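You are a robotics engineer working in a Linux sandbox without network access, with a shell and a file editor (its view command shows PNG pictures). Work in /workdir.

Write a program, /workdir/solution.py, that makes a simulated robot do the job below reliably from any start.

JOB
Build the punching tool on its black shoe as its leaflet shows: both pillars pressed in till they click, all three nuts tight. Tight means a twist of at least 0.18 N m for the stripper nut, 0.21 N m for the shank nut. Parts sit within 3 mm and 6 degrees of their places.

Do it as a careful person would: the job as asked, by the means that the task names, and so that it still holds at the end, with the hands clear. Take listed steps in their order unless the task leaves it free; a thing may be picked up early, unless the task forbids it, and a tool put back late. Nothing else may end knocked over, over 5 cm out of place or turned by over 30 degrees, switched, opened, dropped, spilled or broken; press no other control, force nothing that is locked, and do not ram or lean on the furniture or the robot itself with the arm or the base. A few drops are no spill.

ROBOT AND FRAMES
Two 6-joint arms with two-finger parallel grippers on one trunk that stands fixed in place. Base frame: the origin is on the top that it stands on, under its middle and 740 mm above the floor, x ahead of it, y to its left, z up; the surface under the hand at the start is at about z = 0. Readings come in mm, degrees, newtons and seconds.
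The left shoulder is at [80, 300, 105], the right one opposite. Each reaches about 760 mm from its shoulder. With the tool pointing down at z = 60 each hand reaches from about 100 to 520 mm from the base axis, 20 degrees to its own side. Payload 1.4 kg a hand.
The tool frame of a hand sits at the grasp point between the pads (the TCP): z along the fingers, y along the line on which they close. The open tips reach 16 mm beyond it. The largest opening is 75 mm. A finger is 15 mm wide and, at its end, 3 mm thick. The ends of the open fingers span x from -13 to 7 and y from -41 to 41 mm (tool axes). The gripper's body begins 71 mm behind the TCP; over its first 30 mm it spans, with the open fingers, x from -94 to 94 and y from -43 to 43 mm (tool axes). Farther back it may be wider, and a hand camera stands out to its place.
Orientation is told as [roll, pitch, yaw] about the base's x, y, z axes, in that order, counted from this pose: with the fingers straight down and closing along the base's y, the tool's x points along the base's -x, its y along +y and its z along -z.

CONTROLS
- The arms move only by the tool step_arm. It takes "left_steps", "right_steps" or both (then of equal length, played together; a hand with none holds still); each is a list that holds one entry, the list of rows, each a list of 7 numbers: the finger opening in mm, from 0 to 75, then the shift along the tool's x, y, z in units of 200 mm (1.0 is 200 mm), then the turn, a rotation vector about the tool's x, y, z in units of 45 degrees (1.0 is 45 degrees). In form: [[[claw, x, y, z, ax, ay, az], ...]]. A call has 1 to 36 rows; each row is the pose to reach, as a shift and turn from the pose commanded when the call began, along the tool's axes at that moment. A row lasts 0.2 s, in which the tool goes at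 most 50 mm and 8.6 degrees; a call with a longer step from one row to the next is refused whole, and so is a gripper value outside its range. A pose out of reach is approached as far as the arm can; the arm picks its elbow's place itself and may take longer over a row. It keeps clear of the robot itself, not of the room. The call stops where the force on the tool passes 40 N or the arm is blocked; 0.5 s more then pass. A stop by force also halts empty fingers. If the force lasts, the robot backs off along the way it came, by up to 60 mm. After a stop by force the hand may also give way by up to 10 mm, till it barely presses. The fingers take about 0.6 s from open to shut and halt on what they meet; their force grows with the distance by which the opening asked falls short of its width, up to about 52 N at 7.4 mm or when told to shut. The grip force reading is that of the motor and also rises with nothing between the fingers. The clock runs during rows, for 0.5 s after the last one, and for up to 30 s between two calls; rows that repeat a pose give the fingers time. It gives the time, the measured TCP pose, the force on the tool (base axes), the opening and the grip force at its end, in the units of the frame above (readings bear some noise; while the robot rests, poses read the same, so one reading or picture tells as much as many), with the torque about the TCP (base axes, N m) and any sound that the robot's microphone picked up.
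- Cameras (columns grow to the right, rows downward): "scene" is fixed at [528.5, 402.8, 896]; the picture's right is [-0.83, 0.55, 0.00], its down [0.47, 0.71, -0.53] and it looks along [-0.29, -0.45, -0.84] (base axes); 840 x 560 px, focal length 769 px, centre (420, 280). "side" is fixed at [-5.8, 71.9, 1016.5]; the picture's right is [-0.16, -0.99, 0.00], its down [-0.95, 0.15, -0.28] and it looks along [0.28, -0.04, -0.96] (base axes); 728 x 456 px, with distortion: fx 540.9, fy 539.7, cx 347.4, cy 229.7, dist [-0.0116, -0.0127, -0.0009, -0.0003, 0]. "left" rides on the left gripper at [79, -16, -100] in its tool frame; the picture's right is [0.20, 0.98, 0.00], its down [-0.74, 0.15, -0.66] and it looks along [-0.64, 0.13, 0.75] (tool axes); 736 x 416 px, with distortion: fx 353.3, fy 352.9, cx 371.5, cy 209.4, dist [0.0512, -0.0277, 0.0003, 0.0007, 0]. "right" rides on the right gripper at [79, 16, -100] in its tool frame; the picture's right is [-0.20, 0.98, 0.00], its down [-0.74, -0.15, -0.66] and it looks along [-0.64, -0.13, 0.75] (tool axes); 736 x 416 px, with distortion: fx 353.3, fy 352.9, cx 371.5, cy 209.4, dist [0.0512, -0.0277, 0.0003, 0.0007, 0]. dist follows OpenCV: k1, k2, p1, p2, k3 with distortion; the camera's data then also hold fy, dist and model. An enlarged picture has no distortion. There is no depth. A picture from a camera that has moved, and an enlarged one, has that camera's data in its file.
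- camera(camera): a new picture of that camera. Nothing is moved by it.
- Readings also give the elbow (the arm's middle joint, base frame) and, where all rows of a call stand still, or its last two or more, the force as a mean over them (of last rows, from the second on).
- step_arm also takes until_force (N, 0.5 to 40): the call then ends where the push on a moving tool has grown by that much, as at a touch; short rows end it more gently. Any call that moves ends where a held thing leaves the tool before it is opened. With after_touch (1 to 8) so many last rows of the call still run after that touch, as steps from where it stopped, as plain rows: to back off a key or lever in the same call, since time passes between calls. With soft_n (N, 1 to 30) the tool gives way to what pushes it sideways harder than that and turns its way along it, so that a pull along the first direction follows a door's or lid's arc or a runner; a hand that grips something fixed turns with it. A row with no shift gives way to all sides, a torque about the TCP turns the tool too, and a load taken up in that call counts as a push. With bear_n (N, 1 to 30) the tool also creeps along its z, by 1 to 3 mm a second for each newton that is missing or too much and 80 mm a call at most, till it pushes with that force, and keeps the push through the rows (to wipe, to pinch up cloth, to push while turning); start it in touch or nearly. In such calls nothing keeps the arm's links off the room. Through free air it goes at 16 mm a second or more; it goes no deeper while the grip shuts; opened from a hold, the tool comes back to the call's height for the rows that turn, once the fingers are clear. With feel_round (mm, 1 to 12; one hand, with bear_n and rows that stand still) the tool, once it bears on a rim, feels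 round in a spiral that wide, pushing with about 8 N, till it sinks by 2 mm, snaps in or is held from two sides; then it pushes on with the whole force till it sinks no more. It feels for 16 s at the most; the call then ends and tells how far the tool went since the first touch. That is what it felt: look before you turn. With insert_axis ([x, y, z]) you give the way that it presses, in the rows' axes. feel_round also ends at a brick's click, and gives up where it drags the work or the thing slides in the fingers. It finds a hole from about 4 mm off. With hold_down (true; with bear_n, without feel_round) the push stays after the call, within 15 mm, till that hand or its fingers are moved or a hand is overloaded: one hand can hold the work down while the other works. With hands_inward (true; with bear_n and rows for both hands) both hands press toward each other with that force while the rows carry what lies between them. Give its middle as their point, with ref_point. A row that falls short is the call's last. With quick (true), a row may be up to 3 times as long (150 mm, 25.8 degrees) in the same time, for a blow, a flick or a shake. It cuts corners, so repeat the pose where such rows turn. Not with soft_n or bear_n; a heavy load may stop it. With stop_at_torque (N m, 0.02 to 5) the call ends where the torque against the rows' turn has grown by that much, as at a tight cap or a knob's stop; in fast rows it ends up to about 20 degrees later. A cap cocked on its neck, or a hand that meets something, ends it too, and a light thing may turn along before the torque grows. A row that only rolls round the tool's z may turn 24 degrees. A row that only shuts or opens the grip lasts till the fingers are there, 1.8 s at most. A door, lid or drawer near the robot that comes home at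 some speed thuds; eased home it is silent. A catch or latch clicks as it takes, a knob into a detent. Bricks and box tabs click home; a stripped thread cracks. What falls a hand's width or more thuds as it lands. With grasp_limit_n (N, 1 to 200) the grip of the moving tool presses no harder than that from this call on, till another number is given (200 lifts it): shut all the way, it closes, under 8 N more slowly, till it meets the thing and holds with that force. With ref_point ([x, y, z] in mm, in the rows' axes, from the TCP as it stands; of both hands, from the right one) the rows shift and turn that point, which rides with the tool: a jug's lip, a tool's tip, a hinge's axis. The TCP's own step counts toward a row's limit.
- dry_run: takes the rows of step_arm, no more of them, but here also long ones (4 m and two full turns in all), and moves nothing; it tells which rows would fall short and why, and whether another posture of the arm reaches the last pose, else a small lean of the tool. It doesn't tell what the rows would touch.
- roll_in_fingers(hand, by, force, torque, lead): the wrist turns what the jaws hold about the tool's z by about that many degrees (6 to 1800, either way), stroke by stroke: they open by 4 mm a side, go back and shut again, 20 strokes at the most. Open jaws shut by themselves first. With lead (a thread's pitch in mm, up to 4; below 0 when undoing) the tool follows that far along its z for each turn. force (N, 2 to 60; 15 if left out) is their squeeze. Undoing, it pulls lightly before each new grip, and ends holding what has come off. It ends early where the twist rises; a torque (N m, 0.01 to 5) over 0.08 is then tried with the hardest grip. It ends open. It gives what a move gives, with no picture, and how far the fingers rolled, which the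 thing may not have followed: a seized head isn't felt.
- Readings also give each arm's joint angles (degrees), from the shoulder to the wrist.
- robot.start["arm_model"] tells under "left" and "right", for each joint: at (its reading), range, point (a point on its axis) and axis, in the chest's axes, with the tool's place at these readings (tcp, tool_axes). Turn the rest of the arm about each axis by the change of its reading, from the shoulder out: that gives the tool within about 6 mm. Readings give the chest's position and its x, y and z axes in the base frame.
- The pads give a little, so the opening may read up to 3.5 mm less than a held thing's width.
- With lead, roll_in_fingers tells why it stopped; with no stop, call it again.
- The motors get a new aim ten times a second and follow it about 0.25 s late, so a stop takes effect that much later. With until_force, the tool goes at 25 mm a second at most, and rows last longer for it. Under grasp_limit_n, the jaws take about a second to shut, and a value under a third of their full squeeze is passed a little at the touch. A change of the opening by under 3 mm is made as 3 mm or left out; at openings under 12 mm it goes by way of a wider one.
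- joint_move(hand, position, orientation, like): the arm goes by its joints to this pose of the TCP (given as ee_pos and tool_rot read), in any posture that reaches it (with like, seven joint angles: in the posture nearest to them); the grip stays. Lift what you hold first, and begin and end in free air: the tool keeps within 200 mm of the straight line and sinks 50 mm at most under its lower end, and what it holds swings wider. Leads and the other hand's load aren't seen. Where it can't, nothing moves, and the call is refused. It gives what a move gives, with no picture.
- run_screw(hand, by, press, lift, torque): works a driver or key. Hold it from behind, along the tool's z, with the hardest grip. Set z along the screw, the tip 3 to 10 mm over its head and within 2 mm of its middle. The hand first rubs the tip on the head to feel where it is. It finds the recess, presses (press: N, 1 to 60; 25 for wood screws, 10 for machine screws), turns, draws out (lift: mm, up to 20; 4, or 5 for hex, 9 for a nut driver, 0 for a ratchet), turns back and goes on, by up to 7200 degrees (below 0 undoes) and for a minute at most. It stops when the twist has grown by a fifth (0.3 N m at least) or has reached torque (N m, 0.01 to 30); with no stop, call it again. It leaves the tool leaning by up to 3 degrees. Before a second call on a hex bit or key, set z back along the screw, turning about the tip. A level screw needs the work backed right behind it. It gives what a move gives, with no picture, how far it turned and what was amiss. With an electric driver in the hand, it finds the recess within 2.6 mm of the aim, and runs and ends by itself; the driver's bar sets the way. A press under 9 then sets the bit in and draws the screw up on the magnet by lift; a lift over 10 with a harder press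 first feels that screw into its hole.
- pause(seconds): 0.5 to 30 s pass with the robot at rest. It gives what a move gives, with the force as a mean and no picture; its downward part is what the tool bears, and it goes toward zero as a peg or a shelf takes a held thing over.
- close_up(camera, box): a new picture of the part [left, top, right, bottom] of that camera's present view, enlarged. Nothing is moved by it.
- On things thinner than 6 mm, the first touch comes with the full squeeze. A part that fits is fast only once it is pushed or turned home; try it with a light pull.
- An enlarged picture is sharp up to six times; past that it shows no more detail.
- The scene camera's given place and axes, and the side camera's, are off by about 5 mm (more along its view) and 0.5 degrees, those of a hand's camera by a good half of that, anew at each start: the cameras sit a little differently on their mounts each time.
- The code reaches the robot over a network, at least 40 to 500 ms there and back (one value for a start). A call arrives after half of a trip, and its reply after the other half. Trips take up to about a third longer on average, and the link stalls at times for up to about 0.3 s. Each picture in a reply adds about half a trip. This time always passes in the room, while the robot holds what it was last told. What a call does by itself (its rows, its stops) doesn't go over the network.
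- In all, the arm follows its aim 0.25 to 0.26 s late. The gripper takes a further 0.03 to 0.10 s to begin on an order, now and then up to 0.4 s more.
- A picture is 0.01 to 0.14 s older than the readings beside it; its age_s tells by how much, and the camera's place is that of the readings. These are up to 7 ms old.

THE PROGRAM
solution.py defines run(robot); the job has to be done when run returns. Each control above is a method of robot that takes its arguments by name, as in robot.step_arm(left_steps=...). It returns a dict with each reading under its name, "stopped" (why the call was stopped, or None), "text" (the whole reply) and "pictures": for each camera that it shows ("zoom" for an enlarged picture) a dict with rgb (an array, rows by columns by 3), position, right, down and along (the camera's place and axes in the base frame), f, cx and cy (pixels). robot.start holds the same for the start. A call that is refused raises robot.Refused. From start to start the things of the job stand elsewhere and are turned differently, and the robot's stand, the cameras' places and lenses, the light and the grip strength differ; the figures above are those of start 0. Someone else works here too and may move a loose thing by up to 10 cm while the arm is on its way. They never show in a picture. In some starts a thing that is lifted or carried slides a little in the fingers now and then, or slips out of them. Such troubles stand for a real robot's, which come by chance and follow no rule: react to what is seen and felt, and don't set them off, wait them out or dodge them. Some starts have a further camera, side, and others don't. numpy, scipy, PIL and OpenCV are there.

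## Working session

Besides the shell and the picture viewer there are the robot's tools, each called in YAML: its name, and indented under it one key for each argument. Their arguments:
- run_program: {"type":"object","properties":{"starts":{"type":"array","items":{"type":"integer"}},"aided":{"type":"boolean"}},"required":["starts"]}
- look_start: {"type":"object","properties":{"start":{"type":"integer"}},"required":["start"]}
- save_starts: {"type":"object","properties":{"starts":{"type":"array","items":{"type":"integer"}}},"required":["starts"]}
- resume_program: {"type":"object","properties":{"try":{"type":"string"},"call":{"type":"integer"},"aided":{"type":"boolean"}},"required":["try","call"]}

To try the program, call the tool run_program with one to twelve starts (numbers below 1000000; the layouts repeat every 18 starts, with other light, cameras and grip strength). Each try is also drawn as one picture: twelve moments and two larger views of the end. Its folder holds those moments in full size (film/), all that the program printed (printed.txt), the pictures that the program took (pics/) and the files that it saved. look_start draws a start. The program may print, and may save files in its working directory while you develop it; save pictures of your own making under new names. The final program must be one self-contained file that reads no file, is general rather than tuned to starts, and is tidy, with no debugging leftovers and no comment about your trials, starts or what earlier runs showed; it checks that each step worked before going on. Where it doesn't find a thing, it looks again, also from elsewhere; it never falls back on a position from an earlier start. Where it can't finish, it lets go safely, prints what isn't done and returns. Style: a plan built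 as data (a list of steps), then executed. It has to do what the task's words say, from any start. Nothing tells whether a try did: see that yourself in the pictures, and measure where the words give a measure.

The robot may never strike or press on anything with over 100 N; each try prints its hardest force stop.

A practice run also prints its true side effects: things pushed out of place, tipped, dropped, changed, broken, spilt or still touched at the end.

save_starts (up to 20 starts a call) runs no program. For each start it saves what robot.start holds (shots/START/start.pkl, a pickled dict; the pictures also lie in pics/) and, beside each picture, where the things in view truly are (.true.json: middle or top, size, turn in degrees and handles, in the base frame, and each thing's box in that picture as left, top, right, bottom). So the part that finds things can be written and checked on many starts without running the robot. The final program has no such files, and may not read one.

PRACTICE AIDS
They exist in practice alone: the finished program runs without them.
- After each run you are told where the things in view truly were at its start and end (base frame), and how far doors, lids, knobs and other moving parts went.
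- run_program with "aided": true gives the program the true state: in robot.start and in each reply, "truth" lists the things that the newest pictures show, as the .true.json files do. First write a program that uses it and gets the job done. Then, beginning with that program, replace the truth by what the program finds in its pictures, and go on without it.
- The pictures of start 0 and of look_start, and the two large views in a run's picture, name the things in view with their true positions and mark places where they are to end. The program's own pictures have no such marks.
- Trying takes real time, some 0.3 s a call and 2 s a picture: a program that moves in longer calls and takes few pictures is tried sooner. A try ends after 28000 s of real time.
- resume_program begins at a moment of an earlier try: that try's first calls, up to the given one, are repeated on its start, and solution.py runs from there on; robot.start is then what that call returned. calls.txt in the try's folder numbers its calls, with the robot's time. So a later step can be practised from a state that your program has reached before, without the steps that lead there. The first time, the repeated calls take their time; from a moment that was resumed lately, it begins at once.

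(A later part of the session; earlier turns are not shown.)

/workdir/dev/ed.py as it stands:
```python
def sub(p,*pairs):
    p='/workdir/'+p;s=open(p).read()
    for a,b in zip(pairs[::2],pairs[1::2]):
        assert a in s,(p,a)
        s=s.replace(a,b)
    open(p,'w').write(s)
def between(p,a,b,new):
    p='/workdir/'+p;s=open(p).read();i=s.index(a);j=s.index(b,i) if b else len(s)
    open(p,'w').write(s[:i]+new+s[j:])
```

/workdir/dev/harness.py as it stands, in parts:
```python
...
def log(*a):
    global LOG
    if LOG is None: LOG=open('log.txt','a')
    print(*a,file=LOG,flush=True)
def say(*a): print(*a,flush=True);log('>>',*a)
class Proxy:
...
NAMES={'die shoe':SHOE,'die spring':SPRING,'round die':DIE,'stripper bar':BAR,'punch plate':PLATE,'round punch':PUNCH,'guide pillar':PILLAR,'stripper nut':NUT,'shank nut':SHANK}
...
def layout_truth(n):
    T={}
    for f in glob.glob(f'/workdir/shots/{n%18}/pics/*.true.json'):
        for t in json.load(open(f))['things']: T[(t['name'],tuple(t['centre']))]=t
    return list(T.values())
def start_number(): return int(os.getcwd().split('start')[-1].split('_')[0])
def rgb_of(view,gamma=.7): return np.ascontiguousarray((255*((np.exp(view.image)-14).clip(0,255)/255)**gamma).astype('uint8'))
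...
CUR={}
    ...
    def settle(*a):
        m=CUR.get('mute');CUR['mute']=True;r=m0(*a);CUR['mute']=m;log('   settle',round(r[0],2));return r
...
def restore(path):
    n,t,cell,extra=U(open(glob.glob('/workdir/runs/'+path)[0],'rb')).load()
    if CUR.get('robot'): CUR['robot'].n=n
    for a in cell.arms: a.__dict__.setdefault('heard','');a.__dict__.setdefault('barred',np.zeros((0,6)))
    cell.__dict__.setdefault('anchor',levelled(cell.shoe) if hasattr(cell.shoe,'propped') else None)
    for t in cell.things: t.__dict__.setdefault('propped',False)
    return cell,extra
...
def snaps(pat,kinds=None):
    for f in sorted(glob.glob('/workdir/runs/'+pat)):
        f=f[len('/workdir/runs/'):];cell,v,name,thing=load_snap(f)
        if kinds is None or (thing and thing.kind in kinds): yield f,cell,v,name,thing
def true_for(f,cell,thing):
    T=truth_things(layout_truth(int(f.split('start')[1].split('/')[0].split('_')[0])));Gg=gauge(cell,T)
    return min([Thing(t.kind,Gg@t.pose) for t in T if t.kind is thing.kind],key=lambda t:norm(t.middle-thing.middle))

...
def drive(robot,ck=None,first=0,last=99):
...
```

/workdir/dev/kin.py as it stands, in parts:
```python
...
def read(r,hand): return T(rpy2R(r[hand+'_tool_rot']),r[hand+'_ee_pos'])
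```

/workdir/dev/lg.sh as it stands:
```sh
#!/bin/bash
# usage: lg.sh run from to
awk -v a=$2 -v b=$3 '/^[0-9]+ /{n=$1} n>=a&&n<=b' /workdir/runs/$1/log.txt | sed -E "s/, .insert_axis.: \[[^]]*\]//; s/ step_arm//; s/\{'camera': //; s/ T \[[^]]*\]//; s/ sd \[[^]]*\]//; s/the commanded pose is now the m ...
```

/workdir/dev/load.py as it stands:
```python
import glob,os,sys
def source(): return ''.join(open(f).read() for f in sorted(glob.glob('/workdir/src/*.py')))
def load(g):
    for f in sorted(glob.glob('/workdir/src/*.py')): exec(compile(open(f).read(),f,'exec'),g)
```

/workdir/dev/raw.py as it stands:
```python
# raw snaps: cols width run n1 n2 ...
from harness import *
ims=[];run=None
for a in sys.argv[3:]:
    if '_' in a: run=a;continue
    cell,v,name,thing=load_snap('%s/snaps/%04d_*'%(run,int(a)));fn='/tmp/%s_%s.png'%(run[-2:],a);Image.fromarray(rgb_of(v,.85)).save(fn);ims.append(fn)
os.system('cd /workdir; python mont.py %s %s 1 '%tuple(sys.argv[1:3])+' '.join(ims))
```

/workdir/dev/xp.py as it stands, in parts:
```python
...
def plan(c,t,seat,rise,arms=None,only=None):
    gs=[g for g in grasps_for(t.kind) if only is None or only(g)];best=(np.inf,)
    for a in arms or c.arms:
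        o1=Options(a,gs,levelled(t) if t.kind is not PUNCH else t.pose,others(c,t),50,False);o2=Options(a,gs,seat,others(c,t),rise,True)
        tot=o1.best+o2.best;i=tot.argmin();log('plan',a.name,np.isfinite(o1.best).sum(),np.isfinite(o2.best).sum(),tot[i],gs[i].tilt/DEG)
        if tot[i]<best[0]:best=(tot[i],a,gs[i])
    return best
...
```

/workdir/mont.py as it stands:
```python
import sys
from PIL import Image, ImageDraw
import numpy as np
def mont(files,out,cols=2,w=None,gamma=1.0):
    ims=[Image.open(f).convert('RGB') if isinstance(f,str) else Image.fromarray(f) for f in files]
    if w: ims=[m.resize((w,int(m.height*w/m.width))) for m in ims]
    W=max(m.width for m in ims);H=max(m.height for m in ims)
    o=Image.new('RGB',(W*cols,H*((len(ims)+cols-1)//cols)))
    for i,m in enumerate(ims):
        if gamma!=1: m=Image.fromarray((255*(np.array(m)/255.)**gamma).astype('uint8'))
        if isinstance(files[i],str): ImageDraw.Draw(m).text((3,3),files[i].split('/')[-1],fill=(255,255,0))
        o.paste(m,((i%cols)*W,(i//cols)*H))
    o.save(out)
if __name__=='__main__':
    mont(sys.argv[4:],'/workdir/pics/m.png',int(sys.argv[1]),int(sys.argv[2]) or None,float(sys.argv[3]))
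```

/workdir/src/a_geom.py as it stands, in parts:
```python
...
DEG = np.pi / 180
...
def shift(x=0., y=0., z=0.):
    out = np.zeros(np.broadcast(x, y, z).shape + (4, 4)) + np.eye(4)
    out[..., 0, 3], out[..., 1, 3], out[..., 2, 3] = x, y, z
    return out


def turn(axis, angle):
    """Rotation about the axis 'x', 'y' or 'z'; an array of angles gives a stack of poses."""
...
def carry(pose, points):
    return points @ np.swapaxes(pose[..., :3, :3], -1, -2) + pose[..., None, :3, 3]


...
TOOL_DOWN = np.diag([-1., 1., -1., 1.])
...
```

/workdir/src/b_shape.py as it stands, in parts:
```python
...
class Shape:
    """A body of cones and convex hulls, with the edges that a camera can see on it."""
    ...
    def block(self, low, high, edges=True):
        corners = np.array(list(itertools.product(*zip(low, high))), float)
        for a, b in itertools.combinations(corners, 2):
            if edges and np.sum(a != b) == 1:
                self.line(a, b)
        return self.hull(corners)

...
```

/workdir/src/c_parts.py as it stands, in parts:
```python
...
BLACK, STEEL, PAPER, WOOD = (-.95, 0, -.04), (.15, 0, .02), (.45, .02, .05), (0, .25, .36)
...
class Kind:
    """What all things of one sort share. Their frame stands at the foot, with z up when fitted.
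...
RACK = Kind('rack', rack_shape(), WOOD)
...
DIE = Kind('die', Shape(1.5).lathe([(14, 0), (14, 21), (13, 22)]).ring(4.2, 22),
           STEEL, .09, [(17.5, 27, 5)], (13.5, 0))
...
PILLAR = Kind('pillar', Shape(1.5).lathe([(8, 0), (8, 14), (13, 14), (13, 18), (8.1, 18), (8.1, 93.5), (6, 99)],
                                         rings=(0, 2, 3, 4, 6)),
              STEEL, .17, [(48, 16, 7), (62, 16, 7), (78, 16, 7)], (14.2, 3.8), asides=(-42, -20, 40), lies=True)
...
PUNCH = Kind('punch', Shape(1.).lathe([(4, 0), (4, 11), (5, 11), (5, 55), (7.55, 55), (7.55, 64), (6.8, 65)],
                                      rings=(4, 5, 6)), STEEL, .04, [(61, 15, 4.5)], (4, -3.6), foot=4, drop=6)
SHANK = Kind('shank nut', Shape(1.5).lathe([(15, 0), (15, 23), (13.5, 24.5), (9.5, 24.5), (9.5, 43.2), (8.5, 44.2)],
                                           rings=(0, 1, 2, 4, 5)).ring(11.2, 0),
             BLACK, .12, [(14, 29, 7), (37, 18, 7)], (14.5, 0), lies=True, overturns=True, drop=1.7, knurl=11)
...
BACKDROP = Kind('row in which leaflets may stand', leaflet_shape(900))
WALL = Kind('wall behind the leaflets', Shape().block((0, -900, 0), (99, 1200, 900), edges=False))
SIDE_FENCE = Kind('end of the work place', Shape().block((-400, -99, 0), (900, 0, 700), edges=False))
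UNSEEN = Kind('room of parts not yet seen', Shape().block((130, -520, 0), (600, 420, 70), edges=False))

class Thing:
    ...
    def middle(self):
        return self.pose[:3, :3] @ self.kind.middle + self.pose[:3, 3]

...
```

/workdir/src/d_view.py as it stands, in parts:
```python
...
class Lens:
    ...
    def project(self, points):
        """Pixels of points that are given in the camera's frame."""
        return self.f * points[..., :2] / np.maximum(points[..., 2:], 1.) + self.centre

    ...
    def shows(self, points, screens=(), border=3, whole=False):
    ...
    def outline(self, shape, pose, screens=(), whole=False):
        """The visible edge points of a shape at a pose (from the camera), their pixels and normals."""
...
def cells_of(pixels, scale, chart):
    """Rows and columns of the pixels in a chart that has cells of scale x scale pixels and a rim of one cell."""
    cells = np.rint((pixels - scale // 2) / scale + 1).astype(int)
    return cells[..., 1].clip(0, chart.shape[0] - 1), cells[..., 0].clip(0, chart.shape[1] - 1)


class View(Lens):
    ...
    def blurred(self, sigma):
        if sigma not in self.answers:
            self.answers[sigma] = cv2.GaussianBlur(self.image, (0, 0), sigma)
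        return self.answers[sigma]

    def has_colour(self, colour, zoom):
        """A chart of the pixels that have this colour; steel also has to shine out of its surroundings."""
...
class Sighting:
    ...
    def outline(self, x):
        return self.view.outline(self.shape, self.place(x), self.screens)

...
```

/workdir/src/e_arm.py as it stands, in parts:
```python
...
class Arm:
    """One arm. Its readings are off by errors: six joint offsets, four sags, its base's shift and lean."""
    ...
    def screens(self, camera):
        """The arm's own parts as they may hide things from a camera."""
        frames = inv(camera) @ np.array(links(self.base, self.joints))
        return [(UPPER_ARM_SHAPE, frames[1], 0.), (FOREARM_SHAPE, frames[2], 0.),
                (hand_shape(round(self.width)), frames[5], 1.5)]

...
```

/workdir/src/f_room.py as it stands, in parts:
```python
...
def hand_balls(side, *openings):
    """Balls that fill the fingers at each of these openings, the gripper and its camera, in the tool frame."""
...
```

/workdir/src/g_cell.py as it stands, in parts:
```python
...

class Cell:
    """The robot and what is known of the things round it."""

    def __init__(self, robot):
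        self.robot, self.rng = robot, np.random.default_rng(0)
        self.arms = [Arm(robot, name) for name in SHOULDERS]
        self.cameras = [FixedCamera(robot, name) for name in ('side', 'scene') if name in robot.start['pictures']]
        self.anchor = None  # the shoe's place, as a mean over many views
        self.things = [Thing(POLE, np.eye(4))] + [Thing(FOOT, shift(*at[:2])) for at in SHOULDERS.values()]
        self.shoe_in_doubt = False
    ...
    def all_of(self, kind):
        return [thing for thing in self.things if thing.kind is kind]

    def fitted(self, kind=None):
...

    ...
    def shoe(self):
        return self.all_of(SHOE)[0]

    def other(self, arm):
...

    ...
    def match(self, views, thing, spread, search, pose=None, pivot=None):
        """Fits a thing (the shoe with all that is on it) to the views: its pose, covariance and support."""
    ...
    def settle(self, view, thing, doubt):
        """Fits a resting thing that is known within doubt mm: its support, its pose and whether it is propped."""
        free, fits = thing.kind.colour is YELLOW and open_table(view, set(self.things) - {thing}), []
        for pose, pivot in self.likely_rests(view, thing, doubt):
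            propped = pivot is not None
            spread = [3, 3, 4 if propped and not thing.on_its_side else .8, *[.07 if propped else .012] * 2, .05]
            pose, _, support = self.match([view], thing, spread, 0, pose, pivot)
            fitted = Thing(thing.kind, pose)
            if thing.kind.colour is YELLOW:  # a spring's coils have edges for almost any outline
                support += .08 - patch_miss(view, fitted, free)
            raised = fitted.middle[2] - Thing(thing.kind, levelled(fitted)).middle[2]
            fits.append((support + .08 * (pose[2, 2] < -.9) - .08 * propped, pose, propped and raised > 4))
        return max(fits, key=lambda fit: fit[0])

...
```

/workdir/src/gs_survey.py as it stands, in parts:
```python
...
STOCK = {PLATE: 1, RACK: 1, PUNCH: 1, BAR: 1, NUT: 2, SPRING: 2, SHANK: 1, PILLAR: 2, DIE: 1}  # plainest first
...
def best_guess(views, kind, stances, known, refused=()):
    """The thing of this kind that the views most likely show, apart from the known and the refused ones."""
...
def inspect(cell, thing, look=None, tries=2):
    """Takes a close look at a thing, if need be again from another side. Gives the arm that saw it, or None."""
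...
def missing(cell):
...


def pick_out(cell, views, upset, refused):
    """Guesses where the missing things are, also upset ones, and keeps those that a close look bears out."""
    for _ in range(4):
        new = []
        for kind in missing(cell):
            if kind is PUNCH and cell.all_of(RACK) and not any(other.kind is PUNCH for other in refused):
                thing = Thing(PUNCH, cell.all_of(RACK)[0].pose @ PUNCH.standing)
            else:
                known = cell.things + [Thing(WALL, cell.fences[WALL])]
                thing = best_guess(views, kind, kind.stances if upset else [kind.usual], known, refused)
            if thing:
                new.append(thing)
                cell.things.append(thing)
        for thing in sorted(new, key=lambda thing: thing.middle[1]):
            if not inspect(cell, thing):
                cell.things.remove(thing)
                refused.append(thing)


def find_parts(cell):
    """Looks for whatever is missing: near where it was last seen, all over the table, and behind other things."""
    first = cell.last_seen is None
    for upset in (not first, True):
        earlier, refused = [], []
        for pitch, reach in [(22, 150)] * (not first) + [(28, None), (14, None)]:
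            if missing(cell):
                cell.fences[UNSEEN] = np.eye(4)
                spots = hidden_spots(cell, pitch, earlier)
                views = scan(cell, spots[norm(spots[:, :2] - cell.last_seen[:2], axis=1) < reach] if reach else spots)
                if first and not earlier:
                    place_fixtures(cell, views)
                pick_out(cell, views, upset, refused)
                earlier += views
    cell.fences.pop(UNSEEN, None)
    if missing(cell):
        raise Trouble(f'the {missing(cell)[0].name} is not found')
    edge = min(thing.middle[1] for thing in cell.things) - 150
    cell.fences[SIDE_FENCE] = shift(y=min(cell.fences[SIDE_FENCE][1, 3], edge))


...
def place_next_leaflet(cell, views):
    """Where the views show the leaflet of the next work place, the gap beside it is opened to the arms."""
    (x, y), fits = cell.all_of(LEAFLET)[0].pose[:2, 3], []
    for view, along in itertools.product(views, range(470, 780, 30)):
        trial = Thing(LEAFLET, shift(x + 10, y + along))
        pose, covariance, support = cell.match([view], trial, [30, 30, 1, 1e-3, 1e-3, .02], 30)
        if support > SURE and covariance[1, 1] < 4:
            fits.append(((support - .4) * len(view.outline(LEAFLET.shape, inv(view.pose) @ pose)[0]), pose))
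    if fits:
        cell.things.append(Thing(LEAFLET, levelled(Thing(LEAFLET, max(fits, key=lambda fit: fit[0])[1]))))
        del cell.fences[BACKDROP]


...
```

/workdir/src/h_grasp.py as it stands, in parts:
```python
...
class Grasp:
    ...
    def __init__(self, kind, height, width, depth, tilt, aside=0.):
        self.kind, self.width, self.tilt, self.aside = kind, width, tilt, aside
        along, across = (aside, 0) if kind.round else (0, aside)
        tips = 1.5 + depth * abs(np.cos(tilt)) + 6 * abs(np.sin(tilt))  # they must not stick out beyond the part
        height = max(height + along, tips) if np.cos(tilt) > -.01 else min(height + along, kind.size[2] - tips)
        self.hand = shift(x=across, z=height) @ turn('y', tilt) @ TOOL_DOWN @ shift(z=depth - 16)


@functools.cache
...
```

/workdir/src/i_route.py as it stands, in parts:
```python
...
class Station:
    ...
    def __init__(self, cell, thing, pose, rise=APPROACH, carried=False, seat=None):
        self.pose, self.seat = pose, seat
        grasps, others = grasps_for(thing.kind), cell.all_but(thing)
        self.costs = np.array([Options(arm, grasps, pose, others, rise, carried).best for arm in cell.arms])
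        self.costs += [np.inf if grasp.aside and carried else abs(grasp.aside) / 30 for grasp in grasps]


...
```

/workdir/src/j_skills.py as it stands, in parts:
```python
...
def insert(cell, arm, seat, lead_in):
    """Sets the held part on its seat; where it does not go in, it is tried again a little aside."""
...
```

View /workdir/pics/m.png

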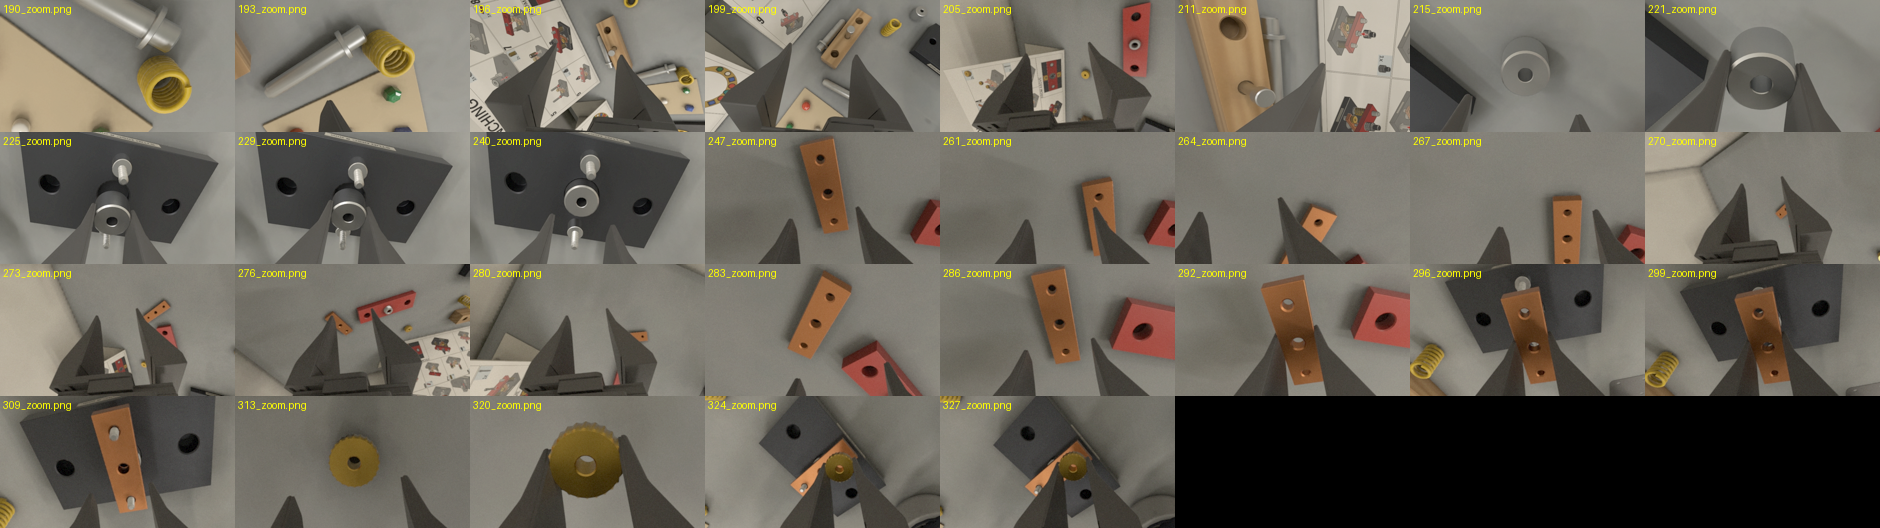

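```bash
cd /workdir && awk '/STEP 15/,/STEP 16/' runs/054_start105/log.txt | grep -n close_up | head -5 | cut -c1-30; dev/lg.sh 054_start105 556 582 175 | grep -v "^ *fit.*), (" | head -60; ls runs/054_start105/fits | tr '\n' ' ' | grep -o "05[5-9][0-9].jpg" | tr '\n' ' '
```

```text
5:547 close_up {'camera': 'lef
11:553 close_up {'camera': 'le
15:557 close_up {'camera': 'le
23:560 close_up {'camera': 'le
54:580 close_up {'camera': 'le
557 close_up 'left', 'box': [158, 47, 539, 263]}
   fit [ 0.4   1.24 -1.07] [ 0.02 -0.25  0.03] sup [(np.float32(0.71), 49)]
   fit [ 0.54  0.12 -7.61] [ 0.01 -7.65  0.03] sup [(np.float32(0.89), 56)]
559 left t 756.5 rows 3  [348.2, -54.4, 164.0] [-0.8, 37.2, 73.0] F [2.9, -0.8, 0.0] w 13.3 50.7  
   AT [ 0.7 -1.9 60.9] follow
560 close_up 'left', 'box': [150, 72, 548, 297]}
   fit [-0.22 -0.11  0.14] [-0.   -0.05 -0.01] sup [(np.float32(0.75), 54)]
   fit [-0.8  -0.03 -0.12] [-0.   -1.21 -0.01] sup [(np.float32(0.77), 54)]
562 left t 758.4 rows 1  [346.6, -55.3, 164.1] [-1.7, 37.8, 72.4] F [3.9, -3.9, 2.4] w 13.3 50.6  
   AT [-0.6 -1.9 60.6] follow
564 left t 759.6 rows 3  [344.3, -55.2, 163.9] [-1.6, 37.8, 72.3] F [4.9, -1.9, 4.4] w 13.3 51.3  
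   AT [-1.1  1.2 60.4] follow
566 left t 760.8 rows 3  [344.3, -55.1, 163.5] [-1.5, 37.7, 72.4] F [3.6, -1.0, 3.3] w 13.3 51.1  
   AT [ 0.1  0.1 60. ] follow
567 left t 762.6 rows 6  [344.7, -58.5, 161.2] [-2.7, 39.3, 71.3] F [0.5, -0.1, 1.8] w 13.3 51.4  
   AT [-5.2 -1.  57.8] feel_in
568 joint_move left t 763.4 rows 0  [345.2, -58.2, 161.5] [-2.8, 39.4, 71.3] F [-1.9, 0.3, -1.5] w 13.3 51.0  
569 left t 770.8 rows 34  [343.4, -58.7, 153.6] [-0.8, 37.6, 72.5] F [1.3, -1.8, -0.3] w 13.3 51.4  
   AT [-3.2  1.4 50.1] circle
570 left t 776.4 rows 25 {'bear_n': 4} [343.2, -58.0, 151.8] [-0.9, 38.9, 72.3] F [1.2, 0.3, 5.2] w 13.3 51.6  
   AT [-5.   3.2 48.5] sink
571 joint_move left t 777.2 rows 0  [343.1, -58.5, 153.6] [-1.1, 39.2, 72.2] F [-1.4, 0.9, -0.5] w 13.3 50.3  
572 left t 784.8 rows 35  [344.4, -58.2, 152.7] [-1.9, 38.3, 71.7] F [-0.9, 0.1, 0.5] w 13.3 51.1  
   AT [-3.6 -0.3 49.2] circle
573 left t 790.4 rows 25 {'bear_n': 6} [343.9, -59.5, 150.9] [-2.5, 40.3, 71.1] F [0.8, 1.3, 6.8] w 13.3 51.0  
   AT [-8.3  1.5 47.7] sink
574 joint_move left t 791.2 rows 0  [344.3, -59.8, 153.0] [-2.6, 40.8, 71.1] F [-4.9, 2.8, -1.1] w 13.3 51.0  
575 left t 798.8 rows 35  [345.8, -57.9, 152.4] [-2.3, 38.4, 71.7] F [-2.8, 0.6, 0.8] w 13.3 51.0  
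   AT [-3.5 -2.  48.9] circle
576 left t 804.3 rows 25 {'bear_n': 8} [345.0, -59.5, 150.3] [-3.5, 41.3, 70.6] F [1.6, 0.4, 8.4] w 13.3 50.9  
   AT [-9.6 -0.2 47.2] sink
577 joint_move left t 805.1 rows 0  [344.5, -60.0, 152.7] [-3.5, 41.8, 70.6] F [1.2, 0.0, 0.6] w 13.3 50.5  
579 left t 806.5 rows 3  [344.4, -59.5, 170.3] [-2.8, 41.7, 71.1] F [-1.0, 0.6, -1.2] w 13.3 50.9  
580 close_up 'left', 'box': [154, 99, 544, 320]}
   fit [-0.67 -0.01  0.61] [-0.    0.01 -0.  ] sup [(np.float32(0.7), 52)]
   fit [-1.17  0.03  0.26] [ 0.   -1.13  0.01] sup [(np.float32(0.69), 52)]
582 left t 808.5 rows 2  [343.4, -54.8, 170.7] [-1.4, 37.5, 72.3] F [-4.0, 1.6, -2.2] w 13.3 51.1  
0553.jpg 0557.jpg 0560.jpg 0580.jpg 0583.jpg 0599.jpg 
```

```bash
cd /workdir && dev/py /workdir/dev/raw.py 3 600 054_start105 553 557 560 580 583 599 2>&1 | tail -2; dev/lg.sh 054_start105 547 556 150
```

```text
547 close_up 'left', 'box': [290, 95, 459, 190]}
   settle 0.9
LOOK punch [401.13 144.36  36.7 ] [-2.32  0.66 -0.04] True False
549 left t 748.7 rows 6  [399.6, 146.4, 71.5] [-1.2, 29.4, 89.3] F [-0.7, 0.7, 1.7] w 34.4 0.0  
550 left t 749.7 rows 1 {'grasp_limit_n': 200} [398.5, 146.7, 70.8] [-0.8, 29.4, 89.8] F [1.6, 0.3, 0.9] w 13.3 51.1  
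552 left t 750.9 rows 3  [398.0, 147.3, 111.6] [-0.4, 29.4, 90.1] F [-3.2, 0.2, -1.8] w 13.3 50.8  
553 close_up 'left', 'box': [298, 142, 450, 228]}
   fit [ 0.27  1.22 -0.83] [ 0.03 -0.13  0.06] sup [(np.float32(0.79), 49)]
   fit [-2.53  0.89 -3.91] [ 0.08 -7.7   0.19] sup [(np.float32(0.73), 46)]
555 left t 754.1 rows 11  [347.2, -55.3, 180.3] [-1.0, 29.9, 72.8] F [-5.5, 3.8, -4.2] w 13.3 50.5  
```

View /workdir/pics/m.png

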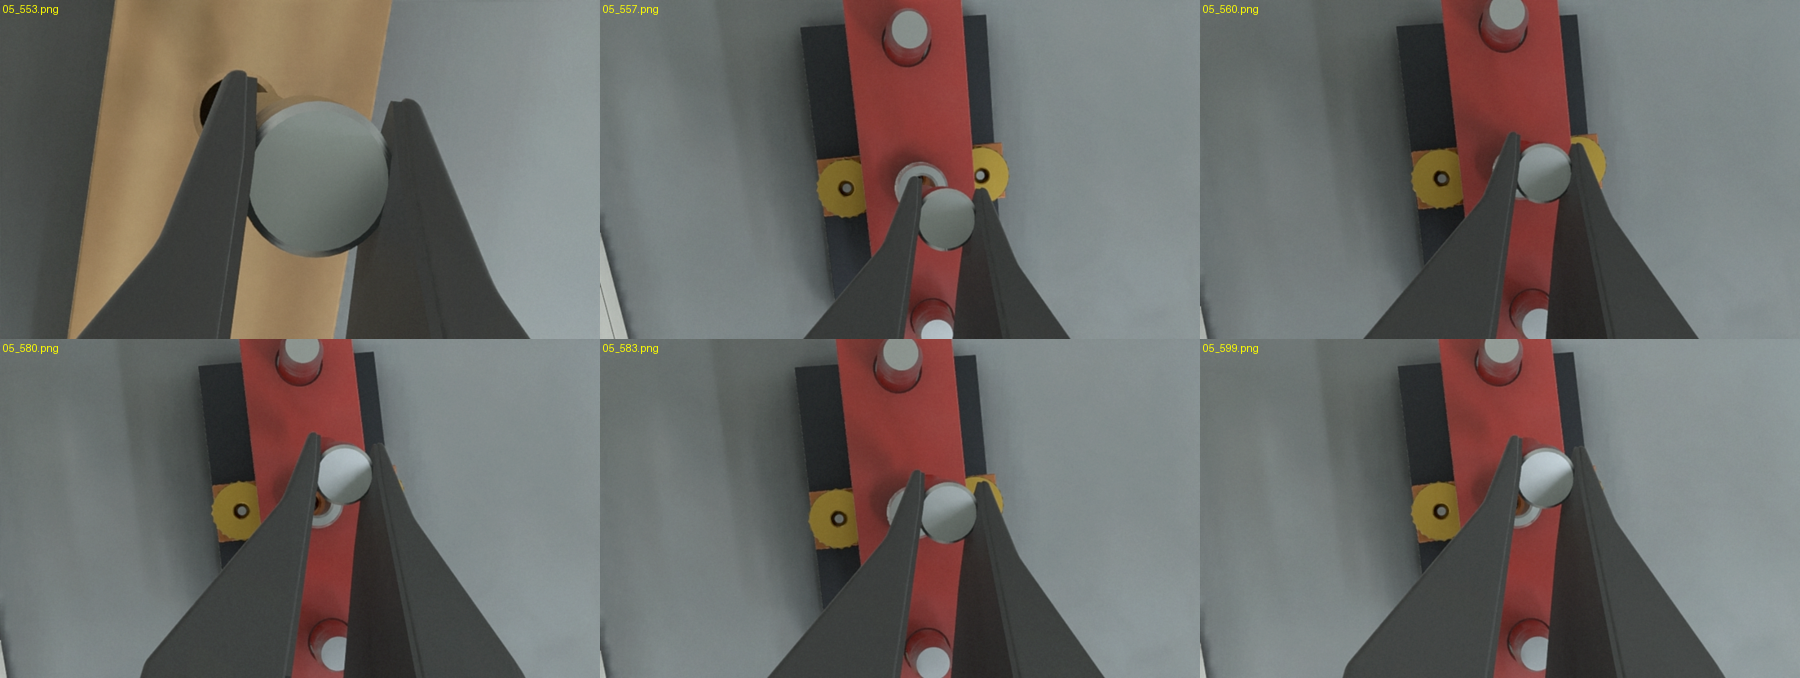

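```bash
cd /workdir && cat > /tmp/s.py <<'EOF'
import sys,re;sys.path.insert(0,'/workdir/dev')
from harness import *
for f in sorted(glob.glob('/workdir/runs/04[0-9]_*/log.txt')+glob.glob('/workdir/runs/05*/log.txt')):
    L=open(f).read().split('\n');leg='';n=0;worst=(99,0,'')
    st=int(re.search(r'start(\d+)',f)[1]);T=layout_truth(st);S=np.array([t['centre'] for t in T if 'stone' in t['name']])
    for i,l in enumerate(L):
        if l.startswith('LEG'): leg=l[4:32]
        m=re.match(r'(\d+) ',l)
        if m: n=int(m[1])
        m=re.match(r'\d+ step_arm left .*?(\[[^]]*\]) (\[[^]]*\]) F .* w ([\d.]+)',l)
        if m and len(S):
            p,r=eval(m[1]),np.radians(eval(m[2]));tool=shift(*p)@turn('z',r[2])@turn('y',r[1])@turn('x',r[0])@TOOL_DOWN
            b=hand_balls('left',round(float(m[3])));d=(norm(carry(tool,b[:,:3])[:,None]-S,axis=2)-b[:,3:]-9).min()
            worst=min(worst,(round(d),n,leg))
        if 'close_up' in l and i+2<len(L) and all(x.startswith('   fit') and x.count('(np')==1 for x in L[i+1:i+3]) and leg:
            a,b=[float(re.search(r'float\d\d\(([\d.]+)',x)[1]) for x in L[i+1:i+3]]
            if b>a+.13: print(f[14:27],n,leg,a,b,L[i+2][7:L[i+2].index('sd')])
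    if worst[0]<25: print('STONE',f[14:27],worst)
print([(t['name'],np.rint(np.array(t['centre'])-[400,145,0]).tolist(),t['size']) for t in layout_truth(2) if t['name'] not in NAMES])
EOF
dev/py /tmp/s.py | cut -c1-900
```

```text
040_start59/l 460 pillar left tilt 68 cost 8.5 0.82 0.97 [1.44 0.48 0.56] [-0.04  3.14 -0.29] 
043_start64/l 588 pillar right tilt 52 cost 11 0.63 0.88 [ 0.69 -2.13  1.05] [-0.01  2.93 -0.04] 
STONE 043_start76/l (21, 149, 'die left tilt 22 cost 5.4 se')
STONE 047_start76/l (0, 344, 'stripper nut left tilt 135 c')
048_start70/l 381 pillar left tilt 68 cost 7.4 0.64 0.93 [1.51 0.7  0.21] [-0.01  4.42 -0.09] 
048_start70/l 589 punch plate right tilt 15 co 0.49 0.72 [  4.13   2.14 -11.39] [0.02 5.91 0.59] 
048_start70/l 719 shank nut left tilt 70 cost  0.67 0.81 [-2.52  0.02  1.21] [-0.    4.81 -0.01] 
STONE 048_start70/l (19, 493, 'spring left tilt 30 cost 2.6')
STONE 048_start94/l (20, 152, 'die left tilt 22 cost 5.4 se')
053_start84/l 538 spring left tilt -22 cost 9. 0.47 0.61 [-0.96  0.07  2.06] [ 0.1   7.37 -0.18] 
053_start91/l 744 shank nut right tilt 105 cos 0.42 0.58 [-10.77   0.94  -6.12] [ 0.   -6.3  -0.04] 
STONE 053_start97/l (20, 564, 'spring left tilt 30 cost 3.3')
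054_start102/ 474 pillar right tilt 68 cost 5. 0.51 0.88 [2.01 1.25 0.54] [0.02 4.74 0.13] 
054_start105/ 557 punch left tilt 30 cost 4.1  0.71 0.89 [ 0.54  0.12 -7.61] [ 0.01 -7.65  0.03] 
STONE 054_start111/ (21, 677, 'spring left tilt 30 cost 3.7')
[('round stone', [-16.0, 177.0, 10.0], [18.0, 18.0, 13.0]), ('hexagon stone', [-14.0, 233.0, 9.0], [16.0, 14.0, 12.0]), ('small round stone', [-68.0, 205.0, 9.0], [14.0, 14.0, 12.0]), ('hexagon stone', [-122.0, 175.0, 9.0], [16.0, 14.0, 12.0])]
```

```bash
cd /workdir && cat > /tmp/s.py <<'EOF'
import sys,re;sys.path.insert(0,'/workdir/dev')
from harness import *
ims=[]
for st in (100,101,102,103,108,109):
    c,_=restore(f'054_start{st}/ck/*_s02.pkl');r=c.all_of(RACK)[0].pose[:3,3]
    x,y=np.mgrid[100:-250:-1,80:480]
    P=np.stack([x+r[0],y+r[1],0*x+3],-1).reshape(-1,3);best=None
    for f,cell,v,name,t in snaps(f'054_start{st}/snaps/00*_scan.pkl'):
        s=v.shows(carry(inv(v.pose),P[::97]))[(abs(P[::97,0]-r[0]+70)<100)&(abs(P[::97,1]-r[1]-205)<80)].mean()
        if best is None or s>best[0]: best=s,v
    v=best[1];px=v.project(carry(inv(v.pose),P)).reshape(*x.shape,2).astype(np.float32)
    im=cv2.remap(rgb_of(v),px,None,cv2.INTER_LINEAR)
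    m=cv2.remap(v.has_colour(WOOD,1)[1:-1,1:-1],px,None,cv2.INTER_NEAREST)
    red,green,blue=cv2.split(v.blurred(1.15));tints=np.dstack([green,red-green,green-blue]);tints=tints-np.median(tints[:len(tints)//2:5,::5],(0,1))
    tt=cv2.remap(tints,px,None,cv2.INTER_LINEAR);mask=((tt[...,1]+tt[...,2])>.25).astype(np.uint8)
    n,l,s,_=cv2.connectedComponentsWithStats(mask);k=1+s[1:,4].argmax()
    print(st,round(best[0],2),np.round(np.hstack(cv2.minAreaRect(np.c_[x[l==k],y[l==k]].astype(np.float32)))),np.median(tt[l==k],0))
    ims.append(im)
mont(ims,'/workdir/pics/m.png',3)
EOF
dev/py /tmp/s.py | cut -c1-900
```

```text
100 0.87 [-64. 208. 115. 159.  90.] [0.12 0.12 0.21]
101 0.67 [-69. 216.  86. 158.  90.] [0.16 0.12 0.2 ]
102 0.65 [-48. 207. 116. 115.  90.] [0.4  0.12 0.19]
103 0.86 [-66. 207. 160. 115.  -0.] [0.2  0.12 0.19]
108 0.68 [-74. 204. 116. 151.  90.] [0.28 0.12 0.2 ]
109 0.65 [-68. 205. 116. 158.  90.] [0.36 0.12 0.19]
```

View /workdir/pics/m.png

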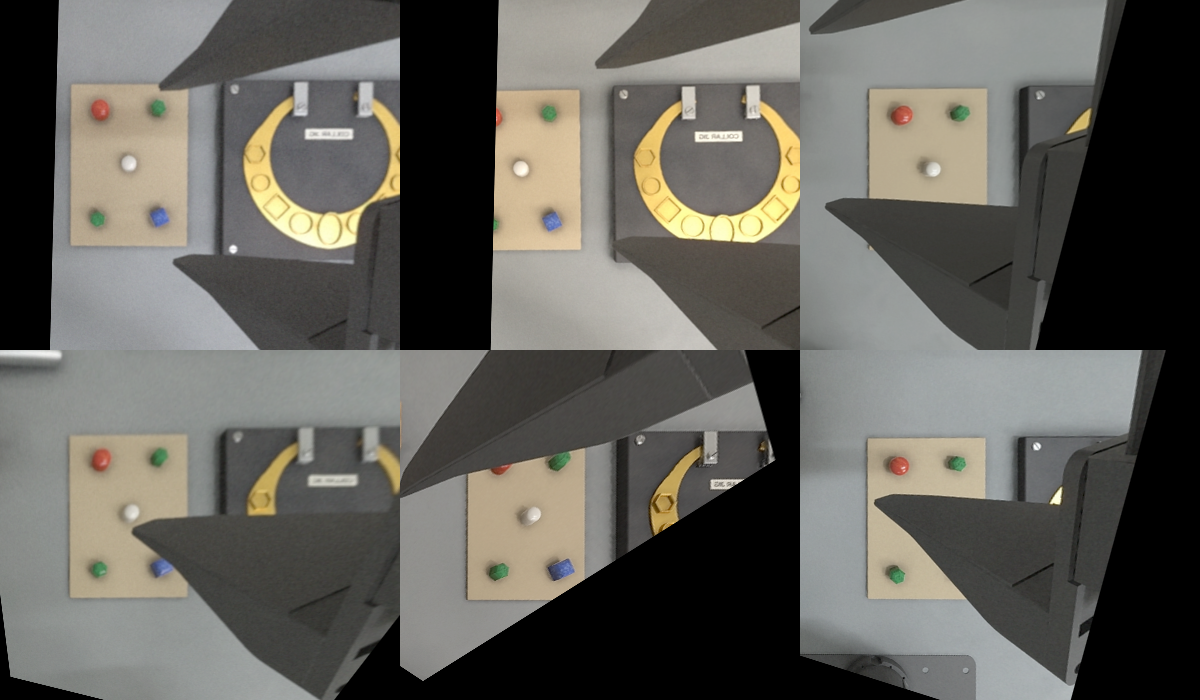

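```bash
cd /workdir && cat > /tmp/s.py <<'EOF'
import sys,re;sys.path.insert(0,'/workdir/dev')
from harness import *
def tint(view,thing,screens):
    _,ahead,_=view.outline(thing.kind.shape,inv(view.pose)@thing.pose,screens)
    if len(ahead)<5: return np.full(3,np.nan)
    px=view.project(ahead);px=np.rint(.7*px+.3*px.mean(0)).astype(int)
    red,green,blue=cv2.split(view.blurred(1.15));t=np.dstack([green,red-green,green-blue])
    return np.median(t[px[:,1],px[:,0]],0)-np.median(t[:len(t)//2:5,::5],(0,1))
R=collections.defaultdict(list)
for f,cell,v,name,t in snaps('054*/snaps/*_look_at.pkl',[PUNCH,PILLAR,DIE,SHANK]):
    s,pose,pr=cell.settle(v,t,16);th=Thing(t.kind,pose)
    d=norm(true_for(f,cell,th).middle-th.middle)
    R[t.kind.name].append('%.2f/%+.1f%s'%(s,tint(v,th,cell.screens(v,t))[0],'' if d<10 else '*'))
for k in R: print(k,' '.join(sorted(R[k])))
EOF
time dev/py /tmp/s.py | cut -c1-1200; cat dev/t14.py
```

```text
shank nut 0.33/-0.8* 0.40/-0.0* 0.79/-1.0 0.82/-0.5 0.82/-0.6 0.88/-0.8 0.88/-1.0 0.89/-1.1 0.90/-1.0* 0.91/-0.9 0.91/-1.0* 0.91/-1.1 0.92/-0.8 0.92/-0.9 0.93/-0.9 0.93/-0.9* 0.93/-1.1* 0.94/-1.0 0.94/-1.0 0.94/-1.1 0.95/-1.0 0.95/-1.2
pillar 0.16/+0.2* 0.20/-0.1* 0.35/+0.3* 0.40/+0.4* 0.43/-0.0 0.44/-0.6* 0.45/+0.5* 0.47/-0.7* 0.48/+0.3* 0.63/-0.0 0.64/+0.0 0.64/-0.1* 0.65/-0.0* 0.67/+0.1* 0.70/+0.2 0.70/-0.1 0.72/-0.0 0.73/+0.1 0.73/-0.0 0.74/-0.0 0.74/-0.1* 0.75/-0.1* 0.76/-0.0 0.76/-0.0* 0.77/+0.0 0.77/+0.1 0.77/-0.1 0.78/+0.0 0.78/+0.1 0.78/+0.1* 0.79/+0.1 0.79/+0.2 0.79/-0.1 0.83/+0.0* 0.83/+0.1 0.83/+0.1 0.83/-0.0 0.83/-0.0 0.83/-0.1 0.84/+0.0 0.84/+0.0* 0.84/+0.1 0.84/+0.1* 0.84/+0.1* 0.84/-0.0* 0.84/-0.1 0.85/+0.0 0.85/+0.1 0.85/+0.1 0.85/-0.0* 0.86/+0.1* 0.86/-0.0 0.90/+0.0 0.90/+0.1 0.90/-0.0 0.90/-0.2 0.91/+0.0 0.92/+0.3 0.92/-0.1
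die 0.77/-0.2 0.85/-0.1 0.86/+0.1 0.87/+0.3 0.87/-0.1 0.88/+0.1 0.88/+0.7 0.89/+0.1 0.89/-0.1 0.90/+0.1 0.90/-0.2 0.91/-0.1 0.92/+0.3 0.92/+0.4 0.92/-0.1 0.94/+0.1
punch 0.20/+0.2* 0.23/-0.0* 0.25/-0.1* 0.26/+0.2* 0.34/+0.4* 0.36/-0.2* 0.40/+0.6* 0.47/-0.1* 0.76/-0.1 0.84/+0.2 0.86/+0.2 0.86/+0.2 0.87/+0.1 0.87/+0.2 0.87/-0.1* 0.88/+0.1 0.89/+0.1 0.89/-0.1* 0.89/-0.2 0.90/+0.1 0.90/+0.2 0.90/+0.2 0.91/+0.0 0.91/+0.0 0.91/+0.1 0.92/+0.1
from harness import *
c,first=restore(sys.argv[1]);c.fences.pop(UNSEEN,None);c.last_seen=None
for step in PLAN[first:]:
    if step.action is mount:
        kind,count,seats,lead=step.arguments;t0=time.time()
        taken=[t.seat[:2,3] for t in c.fitted() if t.kind is kind];seats=[s for s in seats if not any(np.allclose(s[:2,3],p) for p in taken)];o=[]
        for _ in range(5):
            try: l=next_leg(c,[t for t in c.loose() if t.kind is kind],seats,lead)
            except Trouble as e: o.append(str(e));break
            o.append('%s%.0f'%(l.thing.kind.name[-3:],l.cost));l.thing.pose=l.end.pose;l.thing.propped=False
            if l.end.seat is not None: l.thing.seat=l.end.seat;break
        print('>'.join(o),end='|')
    if step.action is tighten:
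        nut=[n for n in c.fitted(step.arguments[0]) if not n.fast][0];nut.fast=True
        try: h=Screwing(c,nut,nut.seat,1);print('s%d'%(np.ptp(h.spins)/DEG),end='|')
        except Trouble as e: print(e,end=' | ')
        nut.seat=shift(*nut.seat[:2,3],step.arguments[1]);nut.pose=c.shoe.pose@nut.seat
print()
real	0m54.819s
user	0m54.270s
sys	0m0.416s
```

```bash
cd /workdir && cat > /tmp/e.py <<'EOF'
import sys,glob,re;sys.path.insert(0,'/workdir/dev')
from ed import *
sub('src/c_parts.py','''UNSEEN = Kind(''','''NEXT_JOB = Kind('things before the next leaflet', Shape().block((-272, -240, 0), (-112, 150, 22), edges=False))
UNSEEN = Kind(''')
sub('src/gs_survey.py','''        del cell.fences[BACKDROP]
''','''        cell.fences[NEXT_JOB] = cell.things[-1].pose
        del cell.fences[BACKDROP]
''')
between('src/gs_survey.py','def pick_out(','def find_parts(','''def pick_out(cell, views, upset, refused):
    """Guesses where the missing things are, also upset ones, and keeps those that a close look bears out."""
    fences = [Thing(kind, pose) for kind, pose in cell.fences.items() if kind in (WALL, NEXT_JOB)]
    for _ in range(4):
        new = []
        for kind in missing(cell):
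            if kind is not PUNCH or any(other.kind is PUNCH for other in refused):
                thing = best_guess(views, kind, kind.stances if upset else [kind.usual], cell.things + fences, refused)
                if thing:
                    new.append(thing)
                    cell.things.append(thing)
        for thing in sorted(new, key=lambda thing: thing.middle[1]):
            verify(cell, thing, refused)
        if PUNCH in missing(cell) and cell.all_of(RACK) and not any(other.kind is PUNCH for other in refused):
            cell.things.append(Thing(PUNCH, cell.all_of(RACK)[0].pose @ PUNCH.standing))
            verify(cell, cell.things[-1], refused)


''')
sub('src/gs_survey.py','''def pick_out(cell, views, upset, refused):
    """Guesses where the missing things are, also upset ones, and keeps those that a close look bears out."""
''','''def verify(cell, thing, refused):
    """Keeps a guessed thing only if a close look bears it out."""
    if not inspect(cell, thing):
        cell.things.remove(thing)
        refused.append(thing)


def pick_out(cell, views, upset, refused):
    """Guesses where the missing things are, also upset ones. The punch is looked for in its rack first."""
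''')
sub('src/g_cell.py','''class Cell:
''','''def looks_black(view, thing, screens):
    """Whether the view is far darker than the table within what it shows of a thing's outline."""
    pixels = view.project(view.outline(thing.kind.shape, inv(view.pose) @ thing.pose, screens)[1])
    if not len(pixels):
        return False
    green = view.blurred(1.15)[..., 1]
    inner = green[cells_of(.7 * pixels + .3 * pixels.mean(0), 1, green)]
    return np.median(inner) - np.median(green[:len(green) // 2:5, ::5]) < BLACK[0] / 2


class Cell:
''','''            raised = fitted.middle[2]''','''            if thing.kind.colour is STEEL:  # and so has the black nut's knurl
                support -= .2 * looks_black(view, fitted, self.screens(view, thing))
            raised = fitted.middle[2]''')
sub('src/h_grasp.py',''' @ TOOL_DOWN @ shift(z=depth - 16)
''',''' @ TOOL_DOWN @ shift(z=depth - 16)
        self.blind = kind is PUNCH and abs(tilt - 35 * DEG) < 19 * DEG  # its head hides its shaft from the camera
''')
sub('src/i_route.py','''        self.costs += [np.inf if grasp.aside and carried else abs(grasp.aside) / 30 for grasp in grasps]
''','''        self.costs += [abs(grasp.aside) / 30 for grasp in grasps]
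        if carried:
            self.costs += [np.inf if grasp.aside else 2 * grasp.blind for grasp in grasps]
''')
EOF
dev/py /tmp/e.py; grep -h "slipped" runs/0[345]*/log.txt | grep "^>>" | awk '{$1=$2=$3=$4="";print}' | sort | uniq -c | sort -rn; grep -h "LEG punch [lr]" runs/05[34]*/log.txt | awk '{print $5,$7}' | tr '\n' ';'
```

```text
      2     the stripper nut has slipped out of the fingers mount/attempt/insert/travel
      2     the pillar has slipped out of the fingers mount/take/draw_off/slide
      1     the stripper nut has slipped out of the fingers mount/take/draw_off/slide
      1     the stripper bar has slipped out of the fingers mount/attempt/insert/travel
      1     the spring has slipped out of the fingers mount/take/draw_off/slide
      1     the punch plate has slipped out of the fingers mount/attempt/insert/travel
      1     the pillar has slipped out of the fingers mount/set_down/attempt/bring_over
15 6.1;15 6.3;15 6.0;15 6.9;15 6.5;15 6.0;30 4.3;22 4.1;22 3.4;22 3.9;30 4.1;60 7.3;38 4.5;22 3.8;22 4.0;
```

```bash
cd /workdir && sed -i 's/c.last_seen=None$/c.last_seen=None\nif len(c.all_of(LEAFLET))>1: c.fences[NEXT_JOB]=c.all_of(LEAFLET)[1].pose/' dev/t14.py && cat > dev/plans.sh <<'EOF'
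#!/bin/bash
cd /workdir/runs; for l in "$@"; do ls -d */ck/*_s02.pkl | awk -F'start|/' -v l=$l '($2+0)%18==l{p=$0} END{if(p)print p}'; done | xargs -P2 -I{} sh -c 'echo {} $(/workdir/dev/py /workdir/dev/t14.py {} 2>&1 | tail -1)' | sed 's/.ck.*pkl//'
EOF
chmod +x dev/plans.sh; time dev/plans.sh 2 7 9 16 10 11 13 17 4
```

```text
053_start92 die3|bar5|nut2|s245|nut3|s244|lar7|lar7|ing3|ing4|ate6|nch4|nut2>nut6|s244|
043_start81 die3|bar3|nut2|s240|nut2|s240|lar7|lar2>lar6|ing3|ing3|ate4|nch4|nut6|s239|
053_start97 die3|bar3|nut2|s244|nut2|s245|lar3>lar5|lar11>lar12|ing3|ing4|ate3|nch4|nut8|s239|
048_start70 die4|bar3|nut2|s240|nut2|s240|lar7|lar2>lar6|ing3|ing4|ate4|nch6|nut6>nut5|s215|
054_start101 die4|bar3|nut2|s245|nut2|s245|lar6|lar3>lar7|ing4|ing4|ate3|nch4|nut6|s240|
054_start103 die3|bar3|nut2|s245|nut2|s240|lar5|lar8|ing3|ing3|ate3|nch4|nut8|s240|
048_start71 die3|bar2|nut2|s245|nut2|s245|lar7|lar9|ing3|ing4|ate3|nch4|nut7|s240|
054_start100 die4|bar3|nut2|s244|nut3|s250|lar3>lar7|lar4>lar12|ing4|ing5|ate3|nch6|nut2>nut5|s244|
048_start94 die5|bar3|nut2|s244|nut2|s245|lar5|lar9|ing3|ing2>ing3|ate3|nch4|nut2>nut5|s239|
real	2m43.282s
user	4m51.499s
sys	0m3.009s
```

```bash
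cd /workdir && cat >> dev/harness.py <<'EOF'

def inject(plan):
    """plan: {kind name: share of the carry}; lets the part fall once there."""
    p0=Arm.play
    def play(arm,aims,*a,**k):
        if arm.held and arm.held.kind.name in plan and sys._getframe(3).f_code.co_name=='travel':
            n=max(1,round(len(aims)*plan.pop(arm.held.kind.name)));p0(arm,aims[:n],*a,**k)
            t=arm.held;arm.held=None;cell=sys._getframe(3).f_locals['self']
            say('DROP',t.kind.name,CUR['robot'].n,np.rint(carry(inv(cell.shoe.pose),t.middle[None])[0]).astype(int))
            p0(arm,arm.aim[None],arm.width+6);arm.held=t;return p0(arm,arm.aim[None],0)
        return p0(arm,aims,*a,**k)
    Arm.play=play
def random_drops(count):
    rng=np.random.default_rng(start_number());names=[k.name for k in STOCK if k.grips]
    inject({n:rng.uniform(.1,1) for n in rng.choice(names,count,replace=False)})
EOF
cat > solution.py <<'EOF'
import sys;sys.path.insert(0,'/workdir/dev')
from harness import *
def run(robot): random_drops(4);drive(robot)
EOF
cp solution.py dev/stub_drop.py
```

```text
(no output)
```

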